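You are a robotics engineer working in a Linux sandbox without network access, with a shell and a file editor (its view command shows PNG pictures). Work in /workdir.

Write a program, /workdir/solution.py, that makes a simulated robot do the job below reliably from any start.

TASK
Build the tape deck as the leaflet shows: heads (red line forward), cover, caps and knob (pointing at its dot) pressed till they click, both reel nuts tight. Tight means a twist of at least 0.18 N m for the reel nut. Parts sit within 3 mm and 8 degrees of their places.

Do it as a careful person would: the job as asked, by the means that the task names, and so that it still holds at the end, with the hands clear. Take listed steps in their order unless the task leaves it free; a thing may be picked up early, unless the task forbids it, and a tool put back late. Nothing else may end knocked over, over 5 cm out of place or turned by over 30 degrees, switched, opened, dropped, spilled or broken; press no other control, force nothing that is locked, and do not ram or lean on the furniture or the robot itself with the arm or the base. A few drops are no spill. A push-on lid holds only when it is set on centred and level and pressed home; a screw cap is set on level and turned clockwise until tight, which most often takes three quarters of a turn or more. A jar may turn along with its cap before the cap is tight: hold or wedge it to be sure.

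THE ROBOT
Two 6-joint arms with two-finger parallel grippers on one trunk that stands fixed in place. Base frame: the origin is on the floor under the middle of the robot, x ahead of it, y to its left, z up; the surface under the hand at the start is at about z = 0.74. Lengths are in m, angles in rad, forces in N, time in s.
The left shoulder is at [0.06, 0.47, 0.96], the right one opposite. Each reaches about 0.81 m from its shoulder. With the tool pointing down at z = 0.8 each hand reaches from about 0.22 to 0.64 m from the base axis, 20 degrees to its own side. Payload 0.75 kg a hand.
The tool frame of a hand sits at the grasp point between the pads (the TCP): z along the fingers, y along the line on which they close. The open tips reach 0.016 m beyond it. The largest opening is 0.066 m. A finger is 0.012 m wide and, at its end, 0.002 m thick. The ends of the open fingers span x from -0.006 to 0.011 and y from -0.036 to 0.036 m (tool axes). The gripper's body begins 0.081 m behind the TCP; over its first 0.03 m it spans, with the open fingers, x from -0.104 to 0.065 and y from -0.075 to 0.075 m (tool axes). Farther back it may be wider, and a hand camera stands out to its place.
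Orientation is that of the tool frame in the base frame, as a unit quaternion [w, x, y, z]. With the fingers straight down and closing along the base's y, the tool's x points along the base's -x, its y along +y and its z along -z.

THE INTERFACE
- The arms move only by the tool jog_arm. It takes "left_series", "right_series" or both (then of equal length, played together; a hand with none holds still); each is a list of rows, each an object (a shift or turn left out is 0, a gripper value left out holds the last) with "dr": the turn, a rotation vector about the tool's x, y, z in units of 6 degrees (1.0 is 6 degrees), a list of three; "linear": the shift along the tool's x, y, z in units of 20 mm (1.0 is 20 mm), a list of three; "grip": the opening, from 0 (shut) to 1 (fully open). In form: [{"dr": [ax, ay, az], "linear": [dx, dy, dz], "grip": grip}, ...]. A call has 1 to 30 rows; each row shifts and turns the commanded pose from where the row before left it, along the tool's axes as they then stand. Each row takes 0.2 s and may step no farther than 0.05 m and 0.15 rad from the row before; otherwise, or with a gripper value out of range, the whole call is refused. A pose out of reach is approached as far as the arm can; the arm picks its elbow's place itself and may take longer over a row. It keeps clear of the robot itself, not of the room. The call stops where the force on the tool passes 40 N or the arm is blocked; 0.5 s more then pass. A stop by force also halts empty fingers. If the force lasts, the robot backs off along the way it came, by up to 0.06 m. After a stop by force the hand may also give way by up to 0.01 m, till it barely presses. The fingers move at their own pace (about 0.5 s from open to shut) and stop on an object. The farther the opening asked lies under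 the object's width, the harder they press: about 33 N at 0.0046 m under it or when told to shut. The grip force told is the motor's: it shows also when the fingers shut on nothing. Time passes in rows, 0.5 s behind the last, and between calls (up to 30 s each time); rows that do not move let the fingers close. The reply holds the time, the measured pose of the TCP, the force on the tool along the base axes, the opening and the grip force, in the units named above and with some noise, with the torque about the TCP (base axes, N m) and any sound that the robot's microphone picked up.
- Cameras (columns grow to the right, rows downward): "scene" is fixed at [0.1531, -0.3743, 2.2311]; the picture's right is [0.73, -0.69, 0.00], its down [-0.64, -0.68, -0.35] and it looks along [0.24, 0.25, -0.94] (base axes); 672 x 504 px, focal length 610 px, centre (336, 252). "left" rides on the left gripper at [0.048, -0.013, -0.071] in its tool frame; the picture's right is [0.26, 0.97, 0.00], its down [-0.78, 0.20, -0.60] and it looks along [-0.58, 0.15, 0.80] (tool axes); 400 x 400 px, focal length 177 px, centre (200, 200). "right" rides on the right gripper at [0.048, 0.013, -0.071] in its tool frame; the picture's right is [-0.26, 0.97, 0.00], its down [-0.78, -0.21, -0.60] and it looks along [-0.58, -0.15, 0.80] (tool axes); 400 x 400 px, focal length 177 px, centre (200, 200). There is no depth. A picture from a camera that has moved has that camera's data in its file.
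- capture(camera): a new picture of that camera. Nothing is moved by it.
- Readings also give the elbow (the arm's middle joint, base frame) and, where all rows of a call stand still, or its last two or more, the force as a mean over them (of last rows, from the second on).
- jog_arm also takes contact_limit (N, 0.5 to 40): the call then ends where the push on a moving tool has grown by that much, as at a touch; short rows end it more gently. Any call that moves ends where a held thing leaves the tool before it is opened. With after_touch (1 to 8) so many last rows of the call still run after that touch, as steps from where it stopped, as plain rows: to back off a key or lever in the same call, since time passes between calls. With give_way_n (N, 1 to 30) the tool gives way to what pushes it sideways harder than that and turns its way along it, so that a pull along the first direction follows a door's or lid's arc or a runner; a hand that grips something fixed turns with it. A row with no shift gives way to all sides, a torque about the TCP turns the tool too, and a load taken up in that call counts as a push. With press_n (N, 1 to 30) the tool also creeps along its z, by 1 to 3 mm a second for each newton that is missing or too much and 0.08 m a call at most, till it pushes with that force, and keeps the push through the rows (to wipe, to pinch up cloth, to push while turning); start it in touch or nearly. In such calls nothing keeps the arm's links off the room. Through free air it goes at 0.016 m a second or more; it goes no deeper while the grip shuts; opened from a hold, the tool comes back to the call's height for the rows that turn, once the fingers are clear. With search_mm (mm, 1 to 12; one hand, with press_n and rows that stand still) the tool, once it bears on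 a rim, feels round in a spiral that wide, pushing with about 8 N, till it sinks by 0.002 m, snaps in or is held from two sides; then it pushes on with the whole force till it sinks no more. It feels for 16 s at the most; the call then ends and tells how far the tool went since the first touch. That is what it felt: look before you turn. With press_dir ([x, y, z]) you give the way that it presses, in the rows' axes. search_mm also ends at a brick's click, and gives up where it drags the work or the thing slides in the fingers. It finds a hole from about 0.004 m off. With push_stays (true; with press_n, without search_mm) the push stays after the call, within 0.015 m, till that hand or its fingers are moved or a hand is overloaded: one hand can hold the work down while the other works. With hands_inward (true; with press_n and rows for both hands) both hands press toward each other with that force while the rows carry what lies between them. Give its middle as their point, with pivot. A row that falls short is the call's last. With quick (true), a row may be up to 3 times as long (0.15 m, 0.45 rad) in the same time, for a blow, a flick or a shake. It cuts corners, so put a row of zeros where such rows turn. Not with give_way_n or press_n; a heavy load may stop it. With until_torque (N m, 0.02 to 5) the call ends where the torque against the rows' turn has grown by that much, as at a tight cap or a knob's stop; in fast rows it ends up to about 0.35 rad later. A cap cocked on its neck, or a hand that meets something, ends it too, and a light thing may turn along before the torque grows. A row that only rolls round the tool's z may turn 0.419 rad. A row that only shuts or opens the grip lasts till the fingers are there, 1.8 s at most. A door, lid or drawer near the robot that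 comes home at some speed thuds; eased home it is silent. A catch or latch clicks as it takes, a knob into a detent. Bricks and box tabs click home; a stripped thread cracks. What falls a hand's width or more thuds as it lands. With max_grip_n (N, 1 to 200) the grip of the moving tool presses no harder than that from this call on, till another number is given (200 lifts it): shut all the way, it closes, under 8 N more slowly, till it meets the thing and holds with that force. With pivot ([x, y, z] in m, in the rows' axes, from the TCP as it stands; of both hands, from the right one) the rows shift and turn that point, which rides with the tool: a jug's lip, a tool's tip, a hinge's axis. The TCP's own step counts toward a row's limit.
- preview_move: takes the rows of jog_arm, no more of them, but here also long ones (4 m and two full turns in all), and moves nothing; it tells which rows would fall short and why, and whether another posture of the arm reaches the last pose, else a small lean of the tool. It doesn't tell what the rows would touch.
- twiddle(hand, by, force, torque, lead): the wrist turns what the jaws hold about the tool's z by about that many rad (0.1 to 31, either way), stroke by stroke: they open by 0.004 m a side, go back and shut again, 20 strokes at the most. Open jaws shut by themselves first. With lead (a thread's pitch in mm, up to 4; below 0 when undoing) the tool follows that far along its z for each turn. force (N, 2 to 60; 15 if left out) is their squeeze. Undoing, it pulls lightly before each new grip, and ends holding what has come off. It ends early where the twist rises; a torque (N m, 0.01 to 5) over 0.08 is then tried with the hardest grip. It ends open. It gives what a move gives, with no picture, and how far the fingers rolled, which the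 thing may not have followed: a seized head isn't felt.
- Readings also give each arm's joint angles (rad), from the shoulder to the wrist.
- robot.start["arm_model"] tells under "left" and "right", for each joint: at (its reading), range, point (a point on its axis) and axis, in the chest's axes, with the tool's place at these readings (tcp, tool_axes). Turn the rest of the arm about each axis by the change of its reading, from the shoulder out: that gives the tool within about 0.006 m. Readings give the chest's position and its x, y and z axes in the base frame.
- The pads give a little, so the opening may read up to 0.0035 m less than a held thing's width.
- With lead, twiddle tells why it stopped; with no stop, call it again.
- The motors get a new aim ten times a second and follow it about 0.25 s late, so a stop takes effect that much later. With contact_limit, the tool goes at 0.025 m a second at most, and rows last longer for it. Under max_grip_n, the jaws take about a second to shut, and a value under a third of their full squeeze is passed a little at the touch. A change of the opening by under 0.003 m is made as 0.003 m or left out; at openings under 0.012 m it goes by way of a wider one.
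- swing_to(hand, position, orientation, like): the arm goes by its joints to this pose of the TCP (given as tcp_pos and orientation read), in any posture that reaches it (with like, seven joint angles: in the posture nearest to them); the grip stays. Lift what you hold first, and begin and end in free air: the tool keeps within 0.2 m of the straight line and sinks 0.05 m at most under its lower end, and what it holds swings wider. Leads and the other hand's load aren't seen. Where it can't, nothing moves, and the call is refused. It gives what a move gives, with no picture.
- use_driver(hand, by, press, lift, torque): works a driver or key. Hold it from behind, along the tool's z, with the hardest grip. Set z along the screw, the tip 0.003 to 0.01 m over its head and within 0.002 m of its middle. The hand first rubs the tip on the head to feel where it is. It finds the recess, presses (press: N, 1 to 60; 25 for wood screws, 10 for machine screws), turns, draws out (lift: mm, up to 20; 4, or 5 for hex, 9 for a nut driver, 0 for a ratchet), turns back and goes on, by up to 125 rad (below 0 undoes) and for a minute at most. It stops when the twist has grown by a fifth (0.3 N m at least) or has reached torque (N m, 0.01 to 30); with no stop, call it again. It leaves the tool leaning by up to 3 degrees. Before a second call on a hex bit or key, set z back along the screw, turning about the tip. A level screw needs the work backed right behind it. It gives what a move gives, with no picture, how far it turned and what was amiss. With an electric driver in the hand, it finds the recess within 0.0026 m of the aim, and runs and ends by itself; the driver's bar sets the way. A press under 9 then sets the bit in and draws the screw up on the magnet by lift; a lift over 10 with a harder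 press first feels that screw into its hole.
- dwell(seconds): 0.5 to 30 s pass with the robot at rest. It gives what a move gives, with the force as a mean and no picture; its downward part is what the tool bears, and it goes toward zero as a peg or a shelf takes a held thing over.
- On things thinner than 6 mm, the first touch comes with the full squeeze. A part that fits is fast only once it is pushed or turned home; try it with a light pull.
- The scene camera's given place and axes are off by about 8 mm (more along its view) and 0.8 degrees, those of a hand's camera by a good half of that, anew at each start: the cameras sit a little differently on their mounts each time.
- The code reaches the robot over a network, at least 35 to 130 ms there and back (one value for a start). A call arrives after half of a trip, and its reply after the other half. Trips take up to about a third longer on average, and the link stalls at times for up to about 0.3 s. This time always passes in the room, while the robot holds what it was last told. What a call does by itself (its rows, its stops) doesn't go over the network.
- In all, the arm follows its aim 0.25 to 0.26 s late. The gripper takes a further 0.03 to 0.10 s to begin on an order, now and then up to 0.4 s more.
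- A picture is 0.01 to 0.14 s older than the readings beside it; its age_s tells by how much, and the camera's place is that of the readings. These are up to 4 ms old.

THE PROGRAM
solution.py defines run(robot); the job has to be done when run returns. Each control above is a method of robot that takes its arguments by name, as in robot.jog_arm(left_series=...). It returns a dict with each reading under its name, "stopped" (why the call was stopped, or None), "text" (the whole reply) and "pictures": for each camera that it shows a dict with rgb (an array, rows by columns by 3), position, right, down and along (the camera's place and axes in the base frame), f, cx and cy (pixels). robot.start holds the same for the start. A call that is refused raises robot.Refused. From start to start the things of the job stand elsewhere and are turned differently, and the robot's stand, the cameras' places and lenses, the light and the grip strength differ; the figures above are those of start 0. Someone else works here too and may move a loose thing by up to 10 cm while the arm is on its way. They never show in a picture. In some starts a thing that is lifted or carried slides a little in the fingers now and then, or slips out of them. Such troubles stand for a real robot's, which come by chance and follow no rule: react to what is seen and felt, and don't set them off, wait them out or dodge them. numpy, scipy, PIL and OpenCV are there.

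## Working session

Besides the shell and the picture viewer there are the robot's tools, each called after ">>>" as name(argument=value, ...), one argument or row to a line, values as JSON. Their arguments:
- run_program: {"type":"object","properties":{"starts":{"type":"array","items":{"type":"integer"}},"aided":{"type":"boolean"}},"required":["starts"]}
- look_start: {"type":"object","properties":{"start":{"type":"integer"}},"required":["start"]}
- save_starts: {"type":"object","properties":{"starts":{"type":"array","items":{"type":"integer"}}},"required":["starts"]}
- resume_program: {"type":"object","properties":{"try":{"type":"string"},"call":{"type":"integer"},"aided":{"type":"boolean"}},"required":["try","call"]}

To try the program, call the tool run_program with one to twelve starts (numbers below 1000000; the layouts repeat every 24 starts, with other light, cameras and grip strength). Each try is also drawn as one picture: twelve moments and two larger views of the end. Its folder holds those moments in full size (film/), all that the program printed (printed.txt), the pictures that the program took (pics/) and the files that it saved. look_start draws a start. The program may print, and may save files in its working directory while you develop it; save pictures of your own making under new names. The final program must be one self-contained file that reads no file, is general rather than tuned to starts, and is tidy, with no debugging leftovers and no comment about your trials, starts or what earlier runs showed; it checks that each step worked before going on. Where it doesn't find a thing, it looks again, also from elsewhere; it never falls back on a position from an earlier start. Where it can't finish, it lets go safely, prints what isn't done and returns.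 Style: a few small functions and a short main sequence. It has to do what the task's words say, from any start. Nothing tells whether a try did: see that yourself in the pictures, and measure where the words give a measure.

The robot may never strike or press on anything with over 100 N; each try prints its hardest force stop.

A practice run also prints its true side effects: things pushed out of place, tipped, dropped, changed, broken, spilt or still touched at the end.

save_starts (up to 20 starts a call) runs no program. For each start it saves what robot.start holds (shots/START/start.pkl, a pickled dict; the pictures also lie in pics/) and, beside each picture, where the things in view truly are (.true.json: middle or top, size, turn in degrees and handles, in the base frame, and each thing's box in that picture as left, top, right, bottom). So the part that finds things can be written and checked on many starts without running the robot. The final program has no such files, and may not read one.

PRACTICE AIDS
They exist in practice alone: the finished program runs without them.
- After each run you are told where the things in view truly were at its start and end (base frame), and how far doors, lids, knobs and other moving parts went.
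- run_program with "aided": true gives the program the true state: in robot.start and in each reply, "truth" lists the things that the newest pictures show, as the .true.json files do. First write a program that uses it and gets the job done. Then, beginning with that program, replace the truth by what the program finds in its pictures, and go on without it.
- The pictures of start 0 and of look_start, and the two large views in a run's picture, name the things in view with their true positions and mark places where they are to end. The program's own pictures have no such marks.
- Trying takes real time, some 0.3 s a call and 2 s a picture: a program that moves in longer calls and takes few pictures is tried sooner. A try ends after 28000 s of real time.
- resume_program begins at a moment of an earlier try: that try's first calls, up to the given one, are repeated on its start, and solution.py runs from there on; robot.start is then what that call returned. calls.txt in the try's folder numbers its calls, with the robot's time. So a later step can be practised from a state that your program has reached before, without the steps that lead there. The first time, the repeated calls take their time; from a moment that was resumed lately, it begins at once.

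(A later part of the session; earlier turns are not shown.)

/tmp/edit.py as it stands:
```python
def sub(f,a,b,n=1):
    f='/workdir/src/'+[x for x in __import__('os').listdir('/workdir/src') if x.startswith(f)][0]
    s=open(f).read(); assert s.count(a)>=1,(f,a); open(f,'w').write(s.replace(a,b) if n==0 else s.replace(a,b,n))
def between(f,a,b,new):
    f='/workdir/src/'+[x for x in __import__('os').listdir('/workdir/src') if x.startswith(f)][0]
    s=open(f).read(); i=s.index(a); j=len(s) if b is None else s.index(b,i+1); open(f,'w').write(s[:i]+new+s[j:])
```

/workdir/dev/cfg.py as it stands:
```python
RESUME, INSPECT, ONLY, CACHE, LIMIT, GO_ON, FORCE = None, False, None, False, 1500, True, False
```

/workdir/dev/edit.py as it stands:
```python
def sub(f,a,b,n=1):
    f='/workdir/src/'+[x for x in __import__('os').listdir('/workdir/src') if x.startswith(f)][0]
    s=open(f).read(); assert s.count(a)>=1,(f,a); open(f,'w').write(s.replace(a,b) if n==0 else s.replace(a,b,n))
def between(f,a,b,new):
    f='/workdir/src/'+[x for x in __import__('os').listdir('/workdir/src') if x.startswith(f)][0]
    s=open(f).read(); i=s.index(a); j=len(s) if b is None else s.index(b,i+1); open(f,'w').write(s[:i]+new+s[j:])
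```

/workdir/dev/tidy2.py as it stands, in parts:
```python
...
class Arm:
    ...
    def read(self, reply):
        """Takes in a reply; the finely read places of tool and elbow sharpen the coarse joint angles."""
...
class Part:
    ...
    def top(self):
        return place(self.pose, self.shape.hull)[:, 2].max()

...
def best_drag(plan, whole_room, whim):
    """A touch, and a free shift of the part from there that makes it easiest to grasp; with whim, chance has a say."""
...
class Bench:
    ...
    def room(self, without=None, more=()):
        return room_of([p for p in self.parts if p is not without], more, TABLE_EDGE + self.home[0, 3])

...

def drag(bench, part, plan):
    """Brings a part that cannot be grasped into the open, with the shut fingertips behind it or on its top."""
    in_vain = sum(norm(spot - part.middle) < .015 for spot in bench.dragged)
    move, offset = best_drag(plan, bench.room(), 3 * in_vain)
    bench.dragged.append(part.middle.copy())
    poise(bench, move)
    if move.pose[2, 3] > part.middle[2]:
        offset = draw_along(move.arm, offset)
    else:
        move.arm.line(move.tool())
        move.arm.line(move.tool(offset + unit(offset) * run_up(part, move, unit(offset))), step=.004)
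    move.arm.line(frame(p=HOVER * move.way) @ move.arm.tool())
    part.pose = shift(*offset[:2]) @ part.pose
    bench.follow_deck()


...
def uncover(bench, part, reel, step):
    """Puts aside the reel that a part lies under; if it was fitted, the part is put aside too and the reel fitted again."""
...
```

```bash
cd /workdir && cat src/h_plan.py
```

```text
# ---------------------------------------------------------------- choosing grasps

HOVER = 55 * MM
SPACE = np.array([5, 2.5]) * MM     # room left beside a part by the open fingers: as a rule, and at the least
REGRASP = 2.5
AT_TIP = shift(-TIP_MIDDLE, 0, -TIP)


class Grasps:
    """Tool poses in a part's frame, each with the width that it spans and its cost; at a rim they come from the side."""

    def __init__(self, frames, widths, costs=0., at_rim=False):
        self.frames, self.widths, self.costs, self.at_rim = frames, np.broadcast_to(widths, len(frames)), costs, at_rim


def pitched_grasps(shape, sides, span=180, depths=(-.3, .1, .4, .7)):
    """Fingers closing along the y of each side, pitched about that line, and reaching more or less far down."""
    side, pitch, depth = grid(range(len(sides)), np.arange(-span, span, 7.5 if shape.is_round else 10) * DEG, depths)
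    frames = sides[side] @ turn(EY, np.pi + pitch) @ shift(z=depth * min(shape.size[2] / 2, .01)) @ AT_TIP
    widths = shape.size[0] if shape.is_round else np.ptp(frames[:, :3, 1] @ shape.hull.T, axis=1)
    return Grasps(frames, widths, .7 - depth + 3 * (abs(frames[:, 2, 1]) > .5) * (1.7 - depth))


def flank_grasps(kind):
    """Fingers on two opposite flanks."""
    sides = {'knob': turn(EZ, np.arange(0, 360, 15) * DEG), 'cover': shift(z=14 * MM) @ YAWS[[9, 27]]}.get(kind, YAWS[:1])
    if kind.endswith('head'):
        sides = np.r_[YAWS[::9], shift(z=-4 * MM) @ turn(EX, [np.pi / 2, -np.pi / 2])]
    return pitched_grasps(SHAPES[kind], sides, 80 if kind == 'cover' else 180)


def edge_grasps(kind):
    """Fingers on two opposite edges of a head, or of an end wall of the cover."""
    if kind == 'cover':
        ends = turn(EX, [np.pi / 2, -np.pi / 2]) @ shift(z=60.5 * MM)
        return pitched_grasps(SHAPES[kind], np.concatenate(ends[:, None] @ YAWS[::9]), 90, [.7])
    quarters = np.radians([45, 135, 225, 315])
    return pitched_grasps(SHAPES[kind], np.r_[turn(EZ, quarters), turn(EX, quarters), turn(EY, quarters) @ YAWS[9]])


def hub_grasps(kind):
    """The fingertips in two of a reel's windows, as deep as the tape lets them, on either side of its hub."""
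    depth = 2 * MM if kind == 'full reel' else 5 * MM
    spin, pitch = grid([0, np.pi], np.arange(-50, 51, 5) * DEG)
    corner = shift(x=5 * MM * np.clip(pitch / (25 * DEG), -1, 1))
    frames = shift(1.2 * depth + MM, 0, 6 * MM - depth) @ turn(EZ, spin) @ turn(EY, np.pi + pitch) @ corner @ AT_TIP
    over_spokes = -pitch * np.cos(spin)
    return Grasps(frames, 42 * MM, 6 * ramp(over_spokes, 20 * DEG, 45 * DEG))


def rim_grasps(level):
    """A reel's rim between the fingers, best at a spoke; at a level reel they slope down to keep the hand off the table."""
    slopes = [0, 8, 16] * (not level) + [25, 29, 33, 38]
    spin, slope, side = grid(np.arange(-60, 60, 5) * DEG, np.radians(slopes), [np.pi / 2, -np.pi / 2])
    width, depth = 12 * MM * (1 + np.sin(slope)) / np.cos(slope), (12 + 8 * ramp(slope, 25 * DEG, 0)) * MM
    frames = (turn(EZ, np.pi + spin) @ shift(-63.5 * MM, 0, -6 * MM) @ turn(EY, np.pi / 2 + slope)
              @ shift(-width / 2, 0, depth) @ turn(EZ, side) @ AT_TIP)
    return Grasps(frames, width, 3 * slope + ramp(abs(spin), 5 * DEG, 20 * DEG), True)


def rim_holds():
    """How the reel lies between the fingers once it is lifted, its far side drooping a little."""
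    frames = shift(-42 * MM, 0, 2 * MM) @ turn(EY, 93 * DEG) @ turn(EZ, [np.pi / 2, -np.pi / 2]) @ AT_TIP
    return Grasps(frames, 12 * MM, at_rim=True)


def fingertip_pushes():
    """The shut fingers with their lowest corner just over a point."""
    pitch, roll = grid(np.arange(-45, 46, 7.5) * DEG, np.radians([-30, -15, 0, 15, 30]))
    frames = shift(z=3 * MM) @ turn(EX, roll) @ turn(EY, np.pi + pitch) @ shift(x=4 * MM * np.sign(pitch)) @ AT_TIP
    return Grasps(frames, 0., 3 * abs(roll))


def spun(pose):
    """The turn about a round part's axis that brings its y level."""
    return turn(EZ, np.arctan2(pose[2, 1], pose[2, 0]))


def alike(kind, pose):
    """All poses in which the part looks and works the same."""
    if not SHAPES[kind].is_round or kind == 'knob':
        return pose[None]
    if kind in REELS:
        return pose @ YAWS[::12]
    poses = pose @ spun(pose) @ YAWS
    return poses if kind in ONE_WAY_UP or pose[2, 2] > .9 else np.r_[poses, poses @ turn(EX, np.pi)]


class Reaches:
    """How the arm can get at a part in each of some poses with each of some grasps."""

    def __init__(self, arm, poses, grasps, room, slantwise=False, load=None):
        """The hand comes and goes from above or, if it may, slantwise along its fingers; load is the part's hull."""
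        self.arm, self.grasps, self.poses, self.room = arm, grasps, poses, room
        size = len(poses), len(grasps.frames)
        self.cost, self.q = np.full(size, np.inf), np.zeros(size + (6,), np.float32)
        self.way, self.space = np.zeros(size + (3,), np.float32), np.zeros(size)
        steep = (poses[:, 2, :3] @ grasps.frames[:, :3, 2].T < -.42) & (abs(poses[:, 2, :3] @ grasps.frames[:, :3, 1].T) < .55)
        wrists = grasps.frames[:, :3, 3] - HAND * grasps.frames[:, :3, 2]
        near = np.array([norm(place(pose, wrists) - arm.cal[:3], axis=1) < norm(ELBOW) + FOREARM + .01 for pose in poses])
        options = np.argwhere(near & (steep | grasps.at_rim))
        for batch in np.array_split(options, len(options) // 1000 + 1):
            for slanted_way in [True] if grasps.at_rim else [False, True][:1 + slantwise]:
                self.consider(*batch.T, slanted_way, load)

    def posture(self, tools, ways):
        """The better wrist posture for each tool pose and the way to it, with its cost."""
        q = self.arm.solve(tools)
        cost = strain(q)
        for way in [ways, EZ][:1 + self.grasps.at_rim]:
            over = self.arm.solve(frame(p=HOVER * way) @ tools)
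            cost = np.maximum(cost, strain(over)) + np.where(abs(q - over).max(-1) < .7, 0, np.inf)
        return q[np.arange(len(q)), cost.argmin(1)], cost.min(1)

    def leeway(self, tools, ways, width, loads):
        """The space that the fingers have beside the part on their way; zero where something is in that way."""
        room, i, space = self.room, np.arange(len(tools)), np.zeros(len(tools))
        for height in (0, .01, .02, .035, HOVER):
            lift = frame(p=height * ways[i])
            free = room.fingers(lift @ tools[i], OPEN if height == HOVER else width + 2 * SPACE[1])
            if height in (0, HOVER):
                free = np.minimum(free, room.clearance(lift @ tools[i], width))
            if loads is not None and height:
                free = np.minimum(free, room.above(place(lift, loads[i]), 0).min(-1))
            i = i[free > MM]
        roomy = np.min([room.fingers(frame(p=h * ways[i]) @ tools[i], width + 2 * SPACE[0], 2) for h in (0, .015)], 0) > MM
        space[i] = np.where(roomy, *SPACE)
        return space

    def consider(self, p, g, slantwise, load):
        tools = self.poses[p] @ self.grasps.frames[g]
        ways = -tools[:, :3, 2] if slantwise else np.broadcast_to(EZ, (len(p), 3))
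        q, cost = self.posture(tools, ways)
        if not self.grasps.at_rim:
            gaze = angle_between(-tools[:, 2, :3], self.arm.mount()[:3, 2])
            cost += 2.4 * (1 + tools[:, 2, 2]) + 4 * abs(tools[:, 2, 1]) + .3 * gaze ** 2 + slantwise
        space = np.zeros(len(p))
        for width in np.unique(self.grasps.widths.round(4)):
            i = np.nonzero((cost < self.cost[p, g]) & (abs(self.grasps.widths[g] - width) < 1e-4))[0]
            space[i] = self.leeway(tools[i], ways[i], width, None if load is None else place(self.poses[p[i]], load))
        cost += np.select([space == SPACE[0], space > 0], [0, 1.2], np.inf)
        cost[space > 0] += ramp(self.room.body(tools[space > 0], 6), .012, 0)
        i = cost < self.cost[p, g]
        self.cost[p[i], g[i]], self.q[p[i], g[i]], self.way[p[i], g[i]], self.space[p[i], g[i]] = cost[i], q[i], ways[i], space[i]

    def best(self, extra=0.):
        """The cheapest move, given what else each pose or grasp costs."""
        total = self.cost + extra
        return Move(self, np.unravel_index(total.argmin(), total.shape), total.min())


class Move:
    """One way for an arm to get at a part; the empty hand comes and goes along way."""

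    def __init__(self, reaches, index, cost):
        self.arm, self.cost, self.pose, self.q = reaches.arm, cost, reaches.poses[index[0]].copy(), np.float64(reaches.q[index])
        self.grasp, self.width = reaches.grasps.frames[index[1]], reaches.grasps.widths[index[1]]
        self.way, self.opening = reaches.way[index], self.width + 2 * reaches.space[index]
        self.at_rim = reaches.grasps.at_rim

    def tool(self, offset=np.zeros(3)):
        return frame(p=offset) @ self.pose @ self.grasp


def cheapest(moves):
    return min(moves, key=lambda move: move.cost)


def free_places(part, room, arms, yaws):
    """Spots to put a part down, near it or within both arms' reach, and at which yaws it has room; nuts and reels stay off the deck."""
    half = part.shape.size[:2] / 2 + 5 * MM
    x, y = grid(np.arange(room.edge, .2, .01), np.arange(-.6, .61, .01))
    spots = np.c_[x, y, np.where(over_deck(np.c_[x, y]) & (part.kind not in REELS + ('reel nut',)), 0, TABLE)]
    footprints = place(yaws, box_points(*np.c_[-half, half] / MM, (0, 0), 10))
    level = np.array([(abs(room.above(spots[:, None] + F, 2)) < MM).all(1) & (x + F[:, 0].min() > room.edge + .012)
                      for F in footprints]).T
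    crowding = sum(ramp(room.above(spots[:, None] + circle(half[0] + r, 20), 2), 0, -r - .005).mean(1) for r in (.005, .02, .04))
    left, right = (np.maximum(norm(spots[:, :2] - arm.cal[:2], axis=1), .5) for arm in arms)
    distances = [norm(spots[:, :2] - part.middle[:2], axis=1), np.maximum(left, right) + over_deck(spots),
                 np.maximum(left, right + .06), np.maximum(left + .06, right), np.maximum(left, right) + ~over_deck(spots)]
    chosen = np.unique([np.where(level.any(1), d + .25 * crowding - .03 * level.mean(1), np.inf).argmin() for d in distances])
    return spots[chosen], level[chosen]


def stop_ways(part):
    """The ways in which a part may be put down between two grasps, upright first."""
    ways = rests(part.kind)
    if part.kind.endswith('head'):
        return [ways[1], *ways[3:]]
    if part.pose[2, 2] > .9 or part.kind in REELS:
        return ways[:1]
    if part.kind == 'cover':
        return ways + leanings('cover')[:2]
    spin = inv(spun(part.pose)) if part.kind == 'knob' else np.eye(4)
    return ways[:1] + [lying(part.shape, turn(EY, angle) @ spin) for angle in (np.pi / 2, -np.pi / 2)]


class Plan:
    """The cheapest ways to bring a part to its goal, putting it down between grasps where one grasp won't do."""

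    def __init__(self, arms, part, step, room, whim=0., by_rim=False):
        """With whim, chance has a say among grasps that are nearly as good as the best."""
        self.arms, self.part, self.room, self.whim, self.stops = arms, part, room, whim, None
        self.grasps = hub_grasps(part.kind) if part.kind in REELS else flank_grasps(part.kind)
        self.goals = [shift(z=h) @ step.poses for h in step.releases]
        if by_rim:
            self.grasps, self.goals = rim_holds(), [shift(z=h * MM) @ step.poses for h in (11.5, 12.5, 13.5)]
        self.onward = {arm: self.to_goal(arm, self.grasps, self.goals[::2])[0] for arm in arms}

    def to_goal(self, arm, grasps, goals):
        """What it costs each grasp to end at the goal or just above it, and the best move; a reel held by its rim goes the short way."""
        options = [(Reaches(arm, poses, grasps, self.room), 250 * (poses[0, 2, 3] - goals[0][0, 2, 3])) for poses in goals]
        best = cheapest(r.best(extra + grasps.at_rim * abs(r.q - arm.q) @ TRAVEL_COST) for r, extra in options)
        return np.min([r.cost.min(0) + extra for r, extra in options], 0), best

    def add_stops(self):
        """Works out, for places to put the part down, what it costs to go on from them; a large part shuns the table's edge."""
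        ways, yaws = stop_ways(self.part), YAWS[::2]
        spots, level = free_places(self.part, self.room, self.arms, yaws)
        self.stops = np.concatenate([frame(p=spot) @ yaws @ way for spot in spots for way in ways])
        brink = 3 * (self.part.kind in LARGE) * (self.stops[:, :1, 3] < self.room.edge + .08)
        self.cramped = np.where(np.repeat(level, len(ways), 0), 0, np.inf).reshape(-1, 1) + brink
        costs = {arm: Reaches(arm, self.stops, self.grasps, self.room).cost + self.cramped for arm in self.arms}
        for _ in range(3):
            self.after = REGRASP + np.min([(costs[a] + self.grasps.costs + self.onward[a]).min(1) for a in self.arms], 0)
            if len(self.goals[0]) > 1:
                upright = self.after.reshape(-1, len(yaws))[::len(ways)]
                upright[:] = upright.min(1, keepdims=True)
            for arm in self.arms:
                self.onward[arm] = np.minimum(self.onward[arm], (costs[arm] + self.after[:, None]).min(0))

    def from_rim(self, picks):
        """What it costs to go on from each grasp at the rim; a wide swing of the wrist counts against it."""
        q = picks.q.reshape(len(picks.q), -1, 1, 2, 6)
        ends = [Reaches(picks.arm, poses, self.grasps, self.room) for poses in self.goals[::2]]
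        return np.min([(end.cost + abs(q - end.q) @ TRAVEL_COST).min(2) for end in ends], 0).reshape(picks.cost.shape)

    def first_move(self):
        part, grasps = self.part, rim_grasps(self.part.on_stand()) if self.grasps.at_rim else self.grasps
        loose = part.shape.hull if part.middle[2] < TRAY + 2 * MM else None
        reaches = [Reaches(arm, alike(part.kind, part.pose), grasps, self.room, loose is not None, loose) for arm in self.arms]
        chance = self.whim * RANDOM.random(reaches[0].cost.shape) ** .1
        while True:
            move = cheapest(r.best(grasps.costs + chance + (self.from_rim(r) if grasps.at_rim else self.onward[r.arm])) for r in reaches)
            if self.stops is not None or grasps.at_rim or move.cost < 2 + REGRASP:
                break
            self.add_stops()
        return move

    def edge_move(self):
        """The best grasp for putting aside a head or a tipped cover whose flanks are out of reach."""
        part, grasps, moves = self.part, edge_grasps(self.part.kind), []
        for arm in self.arms:
            onward = (Reaches(arm, self.stops, grasps, self.room).cost + self.cramped + self.after[:, None]).min(0)
            reaches = Reaches(arm, part.pose[None], grasps, self.room, True, part.shape.hull)
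            moves.append(reaches.best(grasps.costs + onward + self.whim * RANDOM.random(len(onward))))
        return cheapest(moves)

    def to_stop(self, arm, held):
        if self.stops is None:
            self.add_stops()
        after = np.minimum(self.after, 30)[:, None] + self.cramped
        return cheapest(Reaches(arm, shift(z=h) @ self.stops, held, self.room).best(after + 250 * h) for h in (0, 1.5 * MM, 3 * MM))

    def next_move(self, move, finish=True):
        """Where to take the part that is held as in that move, and whether that is its goal."""
        held = Grasps(move.grasp[None], move.width, at_rim=move.at_rim)
        final = best = self.to_goal(move.arm, held, self.goals)[1]
        if not held.at_rim and (final.cost > 2 + REGRASP or self.stops is not None or not finish):
            best = cheapest([self.to_stop(move.arm, held)] + [final] * finish)
        if np.isinf(best.cost):
            raise Trouble(f'no place for the {self.part.kind}')
        return best, best is final


def touch_moves(arms, part, room, whim, offsets):
    """The cheapest ways to set the shut fingertips down at each of some offsets from the middle of a part's top."""
    pushes, moves = fingertip_pushes(), []
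    for arm, spot in product(arms, np.r_[part.middle[:2], part.top()] + offsets):
        reaches = Reaches(arm, frame(p=spot) @ YAWS, pushes, room, len(offsets) > 1)
        cost = reaches.cost + pushes.costs
        order = np.argsort(cost + whim * RANDOM.random(cost.shape), axis=None)[:min(40, np.isfinite(cost).sum())]
        moves += [Move(reaches, index, cost[index]) for index in zip(*np.unravel_index(order, cost.shape))]
    if not moves:
        raise Unreachable('there is no way to get at it')
    return moves


def drag_touches(plan, whole_room):
    """Ways to set the shut fingertips on a part, or down beside it."""
    part = plan.part
    on_top = circle(58 * MM, 16) if part.kind in REELS else np.r_[[[0, 0, 0]], circle(.22 * part.shape.size[0], 8)]
    moves = touch_moves(plan.arms, part, plan.room, 5, on_top)
    hull, around = place(part.pose, part.shape.hull) - part.middle, circle(1, 24)
    for gap in (.012, .024):
        spots = around * ((around @ hull.T).max(1)[:, None] + gap) + (2 * MM - np.ptp(hull[:, 2])) * EZ
        with suppress(Unreachable):
            moves += touch_moves(plan.arms, part, whole_room, 5, spots)
    return moves


def run_up(part, move, ways):
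    """How far the fingertips go along each of some ways before they meet the part."""
    return np.maximum((ways @ (place(part.pose, part.shape.hull) - move.pose[:3, 3]).T).min(-1) - 5 * MM, 0)


def drag_costs(plan, move, offsets):
    """What it costs to shift the part by each offset from one touch: best from behind it, worst from its middle, where it may tip."""
    part, room, ways = plan.part, plan.room, unit(offsets[:, 0])
    costs, spot = np.full(offsets.shape[:2], np.inf), move.pose[:3, 3] - part.middle
    i = ((ways @ spot < MM) | (part.kind in REELS and spot[2] > 0)) & (abs(np.cross(ways, spot)[:, 2]) < .23 * part.shape.size[0])
    tools = frame(p=offsets[i] + (ways[i] * run_up(part, move, ways[i])[:, None])[:, None]) @ move.tool()
    free = ((room.fingers(tools, 0) > 2 * MM) & (room.body(tools) > 7 * MM)
            & (abs(move.arm.solve(tools) - move.q).max(-1) < .8).any(-1))
    cost = move.cost + 6 * ramp(room.body(tools, 6), .025, .005) + 3 * ramp(ways[i] @ spot, -4 * MM, 0)[:, None] + 3 * (spot[2] > 0)
    costs[i] = np.where(free, cost, np.inf)
    return costs


def best_drag(plan, whole_room, whim):
    """A touch, and a free shift of the part from there that makes it easiest to grasp; with whim, chance has a say."""
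    part, room, offsets = plan.part, plan.room, circle(1, 24)[:, None] * np.arange(1, 16)[:, None] * .01
    moves, middles = drag_touches(plan, whole_room), part.middle + offsets
    open_ground = ((room.above(offsets[:, :, None] + place(part.pose, .7 * part.shape.hull), 0) > 0).all(-1)
                   & (room.above(middles + .03 * unit(offsets), 0) < .03) & (middles[..., 0] > room.edge + .04))
    costs = np.maximum.accumulate(np.where(open_ground, [drag_costs(plan, move, offsets) for move in moves], np.inf), 2)[..., 2::3]
    possible = np.isfinite(costs).any(0)
    ends, costs = offsets[:, 2::3][possible], costs[:, possible]
    if not len(ends):
        raise Unreachable('it is hemmed in')
    poses = np.concatenate(frame(p=ends)[:, None] @ alike(part.kind, part.pose)[::3])
    ease = sum(np.exp(-(Reaches(arm, poses, plan.grasps, room).cost + plan.onward[arm]) / 2) for arm in plan.arms)
    ease = ease.reshape(len(ends), -1).sum(1)
    if ease.any():
        worth = np.log(ease + 1e-30) - 15 * norm(ends, axis=1) - .5 * costs.min(0)
    else:
        worth = .5 * norm(ends, axis=1) - norm(part.middle + ends - moves[0].arm.cal[:3], axis=1)
    best = np.argmax(worth + whim * RANDOM.random(len(ends)))
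    return moves[np.argmin(costs[:, best] + whim * RANDOM.random(len(moves)))], ends[best]


def turning_move(arms, poses, room):
    """The cheapest grasp on the knob that can follow it through all these poses."""
    grasps, moves = flank_grasps('knob'), []
    for reaches in (Reaches(arm, poses, grasps, room) for arm in arms):
        smooth = abs(np.diff(reaches.q, axis=0)).max((0, 2)) < .3
        first = (np.arange(len(poses)) == 0)[:, None]
        moves.append(reaches.best(np.where(first & smooth, reaches.cost.max(0) + grasps.costs, np.inf)))
    if np.isinf(cheapest(moves).cost):
        raise Trouble('no way to turn the knob')
    return cheapest(moves)


def pulling_move(arm, spindle, room):
    """The cheapest grasp low on a spindle, best with one finger before it and one behind it."""
    grasps, poses = flank_grasps('spindle'), frame(p=np.r_[spindle, 15] * MM) @ YAWS
    move = Reaches(arm, poses, grasps, room).best(3 * grasps.costs + 5 * abs(poses[:, :1, 0]))
    if np.isinf(move.cost):
        raise Unreachable('no way to slide the deck')
    return move


def screw_stroke(arms, pose, room):
    """The longest clockwise sweep round a nut, as the move that begins it and the joint angles along it."""
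    grasps, options = flank_grasps('reel nut'), []
    poses = pose @ YAWS[::-1]
    for arm in arms:
        reaches = Reaches(arm, poses, grasps, room)
        for first, g in np.argwhere(np.isfinite(reaches.cost)):
            turns = (first + np.arange(13)) % len(poses)
            q, cost = reaches.q[turns, g], reaches.cost[turns, g]
            steps = np.argmin(np.r_[np.isfinite(cost[1:]) & (abs(np.diff(q, axis=0)).max(1) < .45), False])
            if steps:
                options.append((cost[:steps + 1].mean() + 2 * grasps.costs[g] + 20 / steps, reaches, (first, g), steps))
    if not options:
        raise Trouble('no way to turn the nut')
    cost, reaches, index, steps = min(options, key=lambda option: option[0])
    return Move(reaches, index, cost), steps * 10 * DEG
```

```bash
cd /workdir && cat dev/exp8.py | head -70; cat build.sh; cat runs/055_start192/calls.txt | wc -l
```

```text
def inspect_all(bench):
    say('missing', missing(bench.parts))
    for kind in missing(bench.parts):
        bench.seek(kind)
    for p in sorted([p for p in bench.parts if p.kind not in FIXTURES and not p.checked], key=lambda p: p.middle[1]):
        if p in bench.parts:
            try:
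                q = bench.inspect(p)
                if not q or q.kind != p.kind: say('LOST', p.kind); bench.seek(p.kind, p.middle)
            except Trouble as e: say('TROUBLE', e)
    say('missing', missing(bench.parts))
    save(bench, 'inspected.pkl')
def run(robot):
    try:
        first = 0
        if RESUME:
            folder = glob.glob('/workdir/runs/' + RESUME[0])[0]
            fake = Proxy(robot); fake.start = pickle.load(open('/workdir/shots/%d/start.pkl' % (int(folder.split('start')[-1]) % 24), 'rb'))
            bench = Bench(fake); D = pickle.load(open(folder + '/after%d.pkl' % RESUME[1], 'rb')); load(bench, D, True); _state['n'] = RESUME[2] if len(RESUME) > 2 else D['n']; first = RESUME[1] + 1
            for a in bench.arms: a.read(robot.start); a.opening = min(OPEN, a.width); a.load = None
            _state['clock'] = robot.start['clock']
        else:
            bench = begin(robot)
            if INSPECT: _state['limit'] = 1500; inspect_all(bench)
        only = ONLY.get(_state.get('start')) if isinstance(ONLY, dict) else ONLY
        for i, step in list(enumerate(STEPS))[first:]:
            if only and i not in only: continue
            say('=====', i, step.kind); _state['limit'] = _state['clock'] + (LIMIT + 400 if i > 17 else LIMIT)
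            try:
                do_step(bench, step)
            except (Failure, TimeoutError) as e:
                say('FAILED', e); _print('FAILED', i, e); _state['limit'] = _state['clock'] + 60
                for arm in bench.arms: let_go(arm, bench.room())
                if not GO_ON: break
            save(bench, 'after%d.pkl' % i)
        _state['limit'] = _state['clock'] + 60
        for arm in bench.arms: arm.park(bench.room())
        say('END')
    except Exception as e:
        say(traceback.format_exc()); _print('CRASH', repr(e))
#!/bin/sh
# build.sh [dev files...] : solution.py from src/, with optional dev files appended
cd /workdir; cat src/*.py "$@" > solution.py; python3 -m py_compile solution.py && wc -l solution.py
1782
```

```bash
cd /workdir && python3 - <<'E'
import cv2, numpy as np, glob
fs=[f'runs/055_start198/pics/{n}_left.png' for n in (172,178,180,183,185,187,216,226,228,230,232,234)]
ims=[cv2.imread(f) for f in fs]
for im,f in zip(ims,fs): cv2.putText(im,f.split('/')[-1],(5,15),0,.5,(0,255,255),1)
cv2.imwrite('dev/m198.png', np.vstack([np.hstack(ims[i:i+4]) for i in (0,4,8)]))
E
```

```text
(no output)
```

View /workdir/dev/m198.png

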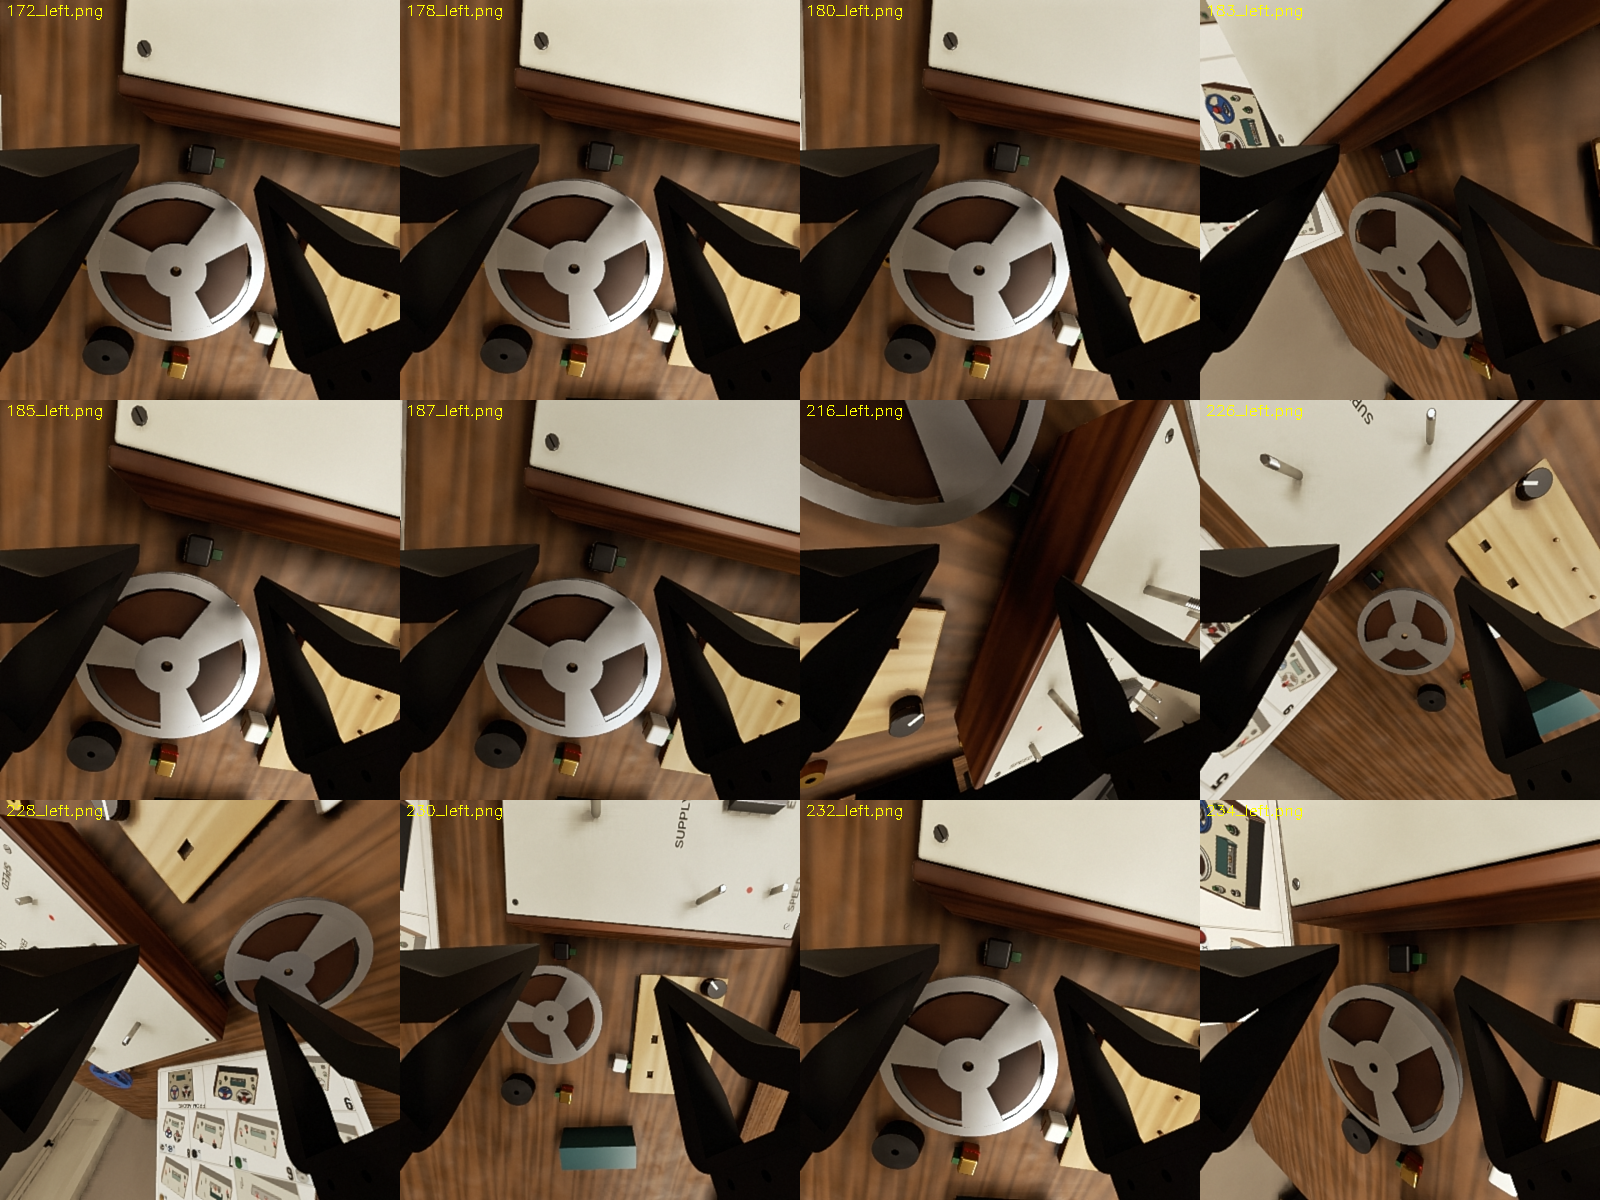

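```bash
cd /workdir && cp -r src src_v19b && python3 - <<'E'
exec(open('/workdir/dev/edit.py').read())
sub('j_', '''def drag(bench, part, plan):
    """Brings a part that cannot be grasped into the open, with the shut fingertips behind it or on its top."""
    in_vain = sum(norm(spot - part.middle) < .015 for spot in bench.dragged)
    move, offset = best_drag(plan, bench.room(), 3 * in_vain)
''', '''def drag(bench, part, plan, whim):
    """Brings a part that cannot be grasped into the open, with the shut fingertips behind it or on its top."""
    move, offset = best_drag(plan, bench.room(), whim)
''')
sub('j_', '''    try:
        drag(bench, part, plan)
    except Unreachable:
        if not over:
            raise
        uncover(bench, part, over[0], step)
''', '''    in_vain = sum(norm(spot - part.middle) < .015 for spot in bench.dragged)
    try:
        if in_vain < 3 or not over:
            return drag(bench, part, plan, 3 * in_vain)
    except Unreachable:
        if not over:
            raise
    uncover(bench, part, over[0], step)
''')
E
echo "RESUME, INSPECT, ONLY, CACHE, LIMIT, GO_ON, FORCE = None, False, [0, 1, 2], False, 1500, False, False" > dev/cfg.py; ./build.sh dev/hooks.py dev/cfg.py dev/exp8.py
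```

```text
2389 solution.py
```

>>> run_program(
  starts=[198,192],
  aided=true,
)

```text
start 198: the program ran to its end; ended at 631 s after 301 calls; force stops 0; side effects: none; picture: runs/056_start198/film.png
truly, at the start (base frame, m): reel table middle [0.586, 0.264, 0.748], turned -108.0 degrees; full reel middle [0.525, 0.122, 0.782], turned -98.0 degrees; reel table middle [0.61, -0.538, 0.748], turned 72.0 degrees; empty reel middle [0.601, -0.42, 0.782], turned -91.0 degrees; roller spacer middle [0.612, 0.155, 0.745], turned -79.0 degrees; guide roller middle [0.291, -0.633, 0.747], turned -21.0 degrees; roller spacer middle [0.239, -0.011, 0.745], turned -28.0 degrees; guide roller middle [0.436, -0.648, 0.747], turned 40.0 degrees; roller spacer middle [0.251, 0.128, 0.745], turned 159.0 degrees; pinch roller middle [0.493, -0.521, 0.747], turned -166.0 degrees; reel nut middle [0.366, -0.527, 0.761], turned -9.0 degrees; reel nut middle [0.432, -0.569, 0.749], turned 49.0 degrees; roller cap middle [0.349, -0.372, 0.758], turned 173.0 degrees; roller cap middle [0.257, -0.43, 0.746], turned -161.0 degrees; roller cap middle [0.253, -0.37, 0.746], turned -6.0 degrees; erase head middle [0.446, 0.075, 0.75], turned 180.0 degrees
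truly, at the end (base frame, m): reel table middle [0.586, 0.264, 0.748], turned -108.0 degrees; full reel middle [0.525, 0.122, 0.782], turned -98.0 degrees; reel table middle [0.61, -0.538, 0.748], turned 72.0 degrees; empty reel middle [0.601, -0.42, 0.782], turned -91.0 degrees; roller spacer middle [0.612, 0.155, 0.745], turned -79.0 degrees; guide roller middle [0.291, -0.633, 0.747], turned -21.0 degrees; roller spacer middle [0.239, -0.011, 0.745], turned -28.0 degrees; guide roller middle [0.436, -0.648, 0.747], turned 40.0 degrees; roller spacer middle [0.251, 0.128, 0.745], turned 159.0 degrees; pinch roller middle [0.493, -0.521, 0.747], turned -166.0 degrees; reel nut middle [0.366, -0.527, 0.761], turned -9.0 degrees; reel nut middle [0.432, -0.569, 0.749], turned 49.0 degrees; roller cap middle [0.349, -0.372, 0.758], turned 173.0 degrees; roller cap middle [0.257, -0.43, 0.746], turned -161.0 degrees; roller cap middle [0.253, -0.37, 0.746], turned -6.0 degrees; erase head middle [0.357, -0.101, 0.832], turned -90.0 degrees

start 192: the program ran to its end; ended at 585 s after 271 calls; force stops 0; side effects: none; picture: runs/056_start192/film.png
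truly, at the start (base frame, m): reel table middle [0.741, 0.374, 0.748], turned -113.0 degrees; full reel middle [0.616, 0.223, 0.782], turned -111.0 degrees; reel table middle [0.706, -0.46, 0.748], turned 24.0 degrees; empty reel middle [0.657, -0.338, 0.782], turned -74.0 degrees; roller spacer middle [0.42, 0.411, 0.745], turned 127.0 degrees; guide roller middle [0.515, -0.505, 0.747], turned 16.0 degrees; roller spacer middle [0.323, 0.211, 0.745], turned 29.0 degrees; guide roller middle [0.621, -0.542, 0.747], turned 34.0 degrees; roller spacer middle [0.354, -0.005, 0.745], turned -122.0 degrees; pinch roller middle [0.335, -0.172, 0.747], turned 154.0 degrees; reel nut middle [0.34, -0.444, 0.749], turned 143.0 degrees; reel nut middle [0.455, -0.489, 0.749], turned -178.0 degrees; roller cap middle [0.362, -0.257, 0.746], turned -94.0 degrees; roller cap middle [0.431, -0.342, 0.758], turned 74.0 degrees; roller cap middle [0.336, -0.38, 0.746], turned -114.0 degrees; erase head middle [0.523, 0.152, 0.75], turned -35.0 degrees
truly, at the end (base frame, m): reel table middle [0.741, 0.374, 0.748], turned -113.0 degrees; full reel middle [0.616, 0.223, 0.782], turned -111.0 degrees; reel table middle [0.706, -0.46, 0.748], turned 24.0 degrees; empty reel middle [0.657, -0.338, 0.782], turned -74.0 degrees; roller spacer middle [0.42, 0.411, 0.745], turned 127.0 degrees; guide roller middle [0.515, -0.505, 0.747], turned 16.0 degrees; roller spacer middle [0.323, 0.211, 0.745], turned 29.0 degrees; guide roller middle [0.621, -0.542, 0.747], turned 34.0 degrees; roller spacer middle [0.354, -0.005, 0.745], turned -122.0 degrees; pinch roller middle [0.335, -0.172, 0.747], turned 154.0 degrees; reel nut middle [0.34, -0.444, 0.749], turned 143.0 degrees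; reel nut middle [0.455, -0.489, 0.749], turned -178.0 degrees; roller cap middle [0.362, -0.257, 0.746], turned -94.0 degrees; roller cap middle [0.431, -0.342, 0.758], turned 74.0 degrees; roller cap middle [0.336, -0.38, 0.746], turned -114.0 degrees; erase head middle [0.457, -0.001, 0.831], turned -91.0 degrees
```

```bash
cd /workdir && cp dev/final_055.py solution.py && grep -v "dragged\|seek" runs/056_start198/dev.txt | cut -c1-210 | sed -n 1,120p
```

```text
  18    34 calibrated right [1.   1.   1.   1.   1.   0.99 1.   0.99] 1.00
  51    89 calibrated left [1.   0.99 0.99 1.   0.99 0.99 1.   1.  ] 1.00
  65   108 ===== 0 erase head
  73   141 orient erase head 0 0.12 0.12
  73   141 identify erase head 1.46 [('knob', 0.53), ('record head', 0.68), ('play head', 0.82)]
  73   141 inspected erase head [ 25.07 225.99 -64.5 ] -> erase head [ 25.28 225.4  -64.5 ] up [ 0. -1.  0.] score 1.46
  73   141 move left tool z [ 0.17  0.01 -0.98] x [0.98 0.04 0.17] way [0. 0. 1.] cost 5.1
  75   149 hover erase head score 1.44 moved [1.01 0.13 0.  ]
  84   163 at grasp, miss in tool [ 0.78 -0.44 -0.73 -2.99 -1.26  0.34]
  85   164 gripped 20.9 of 22.0 miss in tool [ 0.58 -0.68 -0.48 -1.97 -2.04  0.36]
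  87   166 gauge 0.95 was 0.60 shift [-1.4  -0.03  0.91] turn [-0.   -2.48  0.  ]  w 20.9
  87   166 next False [-115.  150.   10.] up [ 0. -1.  0.] tool z [-0.   -0.17 -0.98] cost 5.0
  90   175 gauge 0.85 was 0.41 shift [-1.56 -0.03  1.02] turn [-0.   -2.36  0.  ]  w 20.9
  95   183 lined up True [ 0.24 -0.83  3.09]
  96   184 set down [0.09 0.19 0.16]
 108   209 orient erase head 0 0.11 0.11
 108   209 identify erase head 1.13 [('knob', 0.41), ('record head', 0.65), ('play head', 0.59)]
 108   209 inspected erase head [-115.  150.   10.] -> erase head [-116.76  150.02   10.  ] up [ 0. -1.  0.] score 1.13
 108   209 move right tool z [-0.03  0.64 -0.77] x [-0.03  0.77  0.64] way [0. 0. 1.] cost 2.4
 111   219 hover erase head score 1.22 moved [-0.03  0.4   0.  ]
 115   225 at grasp, miss in tool [ 0.06 -0.47 -0.01 -1.28  5.18 -2.2 ]
 116   226 gripped 20.9 of 22.0 miss in tool [-0.63 -0.32  0.07 -4.02  5.1   3.16]
 118   227 gauge 1.25 was 0.77 shift [-0.9   0.01 -0.86] turn [-0.    0.69 -0.  ]  w 20.9
 118   227 next True [-68.   49.   17.5] up [0. 0. 1.] tool z [ 0.    0.77 -0.64] cost 1.5
 120   233 gauge 0.98 was 0.53 shift [-1.54  0.05  0.58] turn [-0.   -0.74  0.  ]  w 20.9
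 122   237 lined up True [-0.1  -0.66 12.61]
 123   251 searched True [0.15 0.47 0.65] sank
 130   263 orient erase head 0 0.49 0.49
 130   263 examined erase head [ 0.15 -0.16  0.18  0.    0.    0.12] score 1.27
 130   263 ===== 1 record head
 140   286 orient record head 0 0.07 0.07
 140   286 identify record head 0.83 [('spacer', 0.14), ('play head', 0.41)]
 140   286 inspected record head [ 83.6  414.29 -64.5 ] -> record head [ 83.99 413.87 -64.5 ] up [ 0. -1.  0.] score 0.83
 140   286 move left tool z [ 0.64 -0.05 -0.77] x [-0.76  0.06 -0.64] way [0. 0. 1.] cost 5.3
 142   296 hover record head score -0.39 moved [6.9  3.21 0.  ]
 142   296 PRINT Trouble with the record head: it is no longer where it was.
 142   296 TROUBLE it is no longer where it was
 145   305 deck 1.00 [-0.68  0.22 -0.   -0.01  0.   -1.26]
 154   326 orient record head 1 0.00 0.00
 154   326 identify record head -0.37 []
 154   326 inspected record head [ 83.99 413.87 -64.5 ] -> record head [ 79.41 419.66 -64.5 ] up [ 0.  0. -1.] score -0.37
 168   354 orient record head 0 0.07 0.07
 168   354 identify record head 1.21 [('guide roller', 0.1), ('play head', 0.62)]
 168   354 inspected record head [153.65 469.65 -64.5 ] -> record head [154.72 469.39 -64.5 ] up [ 0. -1.  0.] score 1.21
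 176   369 orient record head 0 0.08 0.08
 176   369 identify record head 1.26 [('guide roller', 0.11), ('spacer', 0.22), ('play head', 0.7)]
 176   369 inspected record head [154.72 469.39 -64.5 ] -> record head [154.87 468.48 -64.5 ] up [ 0. -1.  0.] score 1.26
 176   369 move left tool z [ 0.5  -0.03 -0.87] x [-0.86  0.04 -0.5 ] way [0. 0. 1.] cost 6.4
 178   378 hover record head score 1.75 moved [-0.45 -0.29  0.  ]
 185   389 at grasp, miss in tool [ 0.54  1.74 -0.31 -6.15  6.36 -3.32]
 186   390 gripped 20.9 of 22.0 miss in tool [ 0.04  1.91 -0.31 -7.43  4.47  0.1 ]
 188   392 gauge 0.93 was 0.74 shift [-1.06  0.    0.69] turn [-0.    3.02 -0.  ]  w 20.9
 188   392 next False [-115.  150.   18.] up [0. 0. 1.] tool z [-0.   -0.87 -0.5 ] cost 4.3
 190   396 gauge 1.01 was 0.72 shift [-1.05  0.01  0.87] turn [-0.    1.55 -0.  ]  w 20.9
 192   399 lined up True [-0.29  0.6   4.41]
 193   401 set down [1.1  0.03 0.56]
 204   424 orient record head 0 0.29 0.29
 204   424 identify record head 1.15 [('spacer', 0.24), ('play head', 0.33)]
 204   424 inspected record head [-115.  150.   18.] -> record head [-114.52  149.94   18.  ] up [0. 0. 1.] score 1.15
 204   424 move right tool z [-0.  0. -1.] x [ 0.01 -1.   -0.  ] way [0. 0. 1.] cost 1.4
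 206   429 hover record head score 1.56 moved [-0.51 -0.08  0.  ]
 214   441 at grasp, miss in tool [ 0.17 -0.15 -0.16 -2.04  1.78  0.15]
 215   442 gripped 20.9 of 22.0 miss in tool [ 1.07 -0.19  0.91 -2.36  6.6  -0.22]
 217   444 gauge 0.92 was 0.75 shift [-0.24  0.    1.22] turn [ 0.   -2.27  0.  ]  w 20.9
 217   444 next True [-68.   12.   17.5] up [0. 0. 1.] tool z [-0. -0. -1.] cost 0.1
 219   450 gauge 0.77 was 0.59 shift [-0.27  0.01  1.25] turn [ 0.  -2.4  0. ]  w 20.9
 224   458 lined up True [ 0.12  0.08 12.7 ]
 226   477 searched True [-0.25 -1.49  0.86] sank
 233   489 orient record head 0 0.43 0.43
 233   489 examined record head [-0.76 -0.33  1.78  0.    0.   -0.02] score 1.29
 233   489 ===== 2 play head
 243   513 orient play head 0 0.21 0.21
 243   513 identify play head 1.46 [('guide roller', 0.39), ('knob', 0.12)]
 243   513 inspected play head [  3.68 350.3  -64.5 ] -> play head [  3.91 350.13 -64.5 ] up [ 0. -1.  0.] score 1.46
 243   513 move left tool z [-0.17  0.02 -0.98] x [-0.98  0.1   0.17] way [0. 0. 1.] cost 5.0
 245   520 hover play head score 1.94 moved [ 0.21 -1.13  0.  ]
 252   532 at grasp, miss in tool [ 2.41  1.58  1.75 -9.08 15.86 -3.47]
 253   532 gripped 20.9 of 22.0 miss in tool [ 1.92  1.28  1.63 -5.02 14.43 -0.42]
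 255   534 gauge 1.20 was 1.10 shift [-0.45  0.01 -0.14] turn [-0.   -0.71 -0.  ]  w 20.9
 255   534 next False [-115.  150.   13.] up [ 0. -1.  0.] tool z [ 0.17 -0.03 -0.98] cost 5.6
 257   540 gauge 0.53 was 0.38 shift [-0.15 -0.02 -0.35] turn [-0.   -5.35 -0.  ]  w 20.9
 261   547 lined up True [-0.42 -0.5   3.89]
 262   548 set down [-0.54  0.55 -1.57]
 274   575 orient play head 0 0.21 0.21
 274   575 identify play head 1.12 [('guide roller', 0.23)]
 274   575 inspected play head [-115.  150.   13.] -> play head [-116.74  149.96   10.  ] up [ 0. -1.  0.] score 1.12
 274   575 move right tool z [ 0.63 -0.1  -0.77] x [-0.76  0.12 -0.64] way [0. 0. 1.] cost 2.3
 276   579 hover play head score 1.10 moved [0.26 0.16 0.  ]
 281   586 at grasp, miss in tool [-0.15  0.38  1.79 -0.29  2.17 -0.37]
 282   588 gripped 20.9 of 22.0 miss in tool [ 0.09 -0.79  2.38  5.95 -0.42 -1.37]
 284   589 gauge 0.37 was 0.09 shift [-1.2  -0.02  0.94] turn [-0.   1.6 -0. ]  w 20.9
 284   589 next True [-68. -25.  20.] up [0. 0. 1.] tool z [ 0.    0.77 -0.64] cost 2.0
 286   593 gauge 0.76 was 0.54 shift [-0.75  0.01  0.07] turn [ 0.    1.31 -0.  ]  w 20.9
 291   602 lined up True [ 0.22  0.75 13.71]
 292   617 searched True [ 0.19 -0.05  0.17] sank
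 300   626 orient play head 0 0.49 0.49
 300   626 examined play head [ 0.51 -0.17  0.4   0.    0.    1.95] score 1.50
 301   631 END
```

```bash
cd /workdir && cmp solution.py dev/final_055.py && cmp solution.py runs/055_start203/solution.py && echo "solution.py = version of run 055"; diff -r src src_v19b; cat dev/cfg.py; ls runs | tail -4; ls dev/*.py | tr '\n' ' '
```

```text
solution.py = version of run 055
diff -r src/j_job.py src_v19b/j_job.py
417c417
< def drag(bench, part, plan, whim):
---
> def drag(bench, part, plan):
419c419,420
<     move, offset = best_drag(plan, bench.room(), whim)
---
>     in_vain = sum(norm(spot - part.middle) < .015 for spot in bench.dragged)
>     move, offset = best_drag(plan, bench.room(), 3 * in_vain)
496d496
<     in_vain = sum(norm(spot - part.middle) < .015 for spot in bench.dragged)
498,499c498
<         if in_vain < 3 or not over:
<             return drag(bench, part, plan, 3 * in_vain)
---
>         drag(bench, part, plan)
503c502
<     uncover(bench, part, over[0], step)
---
>         uncover(bench, part, over[0], step)
RESUME, INSPECT, ONLY, CACHE, LIMIT, GO_ON, FORCE = None, False, [0, 1, 2], False, 1500, False, False
055_start202
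055_start203
056_start192
056_start198
dev/ba0.py dev/ba1.py dev/ba2.py dev/ba3.py dev/ba4.py dev/ba5.py dev/cfg.py dev/cramp.py dev/cramp2.py dev/decks.py dev/drop.py dev/dry.py dev/edit.py dev/exp1.py dev/exp10.py dev/exp11.py dev/exp12.py dev/exp2.py dev/exp3.py dev/exp4.py dev/exp5.py dev/exp6.py dev/exp7.py dev/exp8.py dev/exp9.py dev/final_055.py dev/gap.py dev/geo.py dev/gripview.py dev/hooks.py dev/hub.py dev/k2.py dev/kinfit.py dev/kit.py dev/o.py dev/off.py dev/p.py dev/slips.py dev/strip.py dev/sum.py dev/t_acc.py dev/t_c.py dev/t_cal.py dev/t_cal2.py dev/t_cov.py dev/t_cov2.py dev/t_cov3.py dev/t_cov4.py dev/t_cov5.py dev/t_cov6.py dev/t_cov7.py dev/t_drags.py dev/t_drags2.py dev/t_edge.py dev/t_fail.py dev/t_far.py dev/t_hook.py dev/t_hook2.py dev/t_hook3.py dev/t_hook4.py dev/t_ins.py dev/t_lean.py dev/t_lean2.py dev/t_loc.py dev/t_mem.py dev/t_plan.py dev/t_reel10.py dev/t_reel11.py dev/t_reel12.py dev/t_reel13.py dev/t_reel9.py dev/t_route.py dev/t_stock.py dev/t_stops.py dev/t_survey.py dev/tidy1.py dev/tidy2.py dev/top.py dev/v.py dev/vis0.py 
```

>>> save_starts(
  starts=[198],
)

```text
shots/198: start.pkl, pics/000_scene.true.json, pics/000_right.true.json, pics/000_left.true.json
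```

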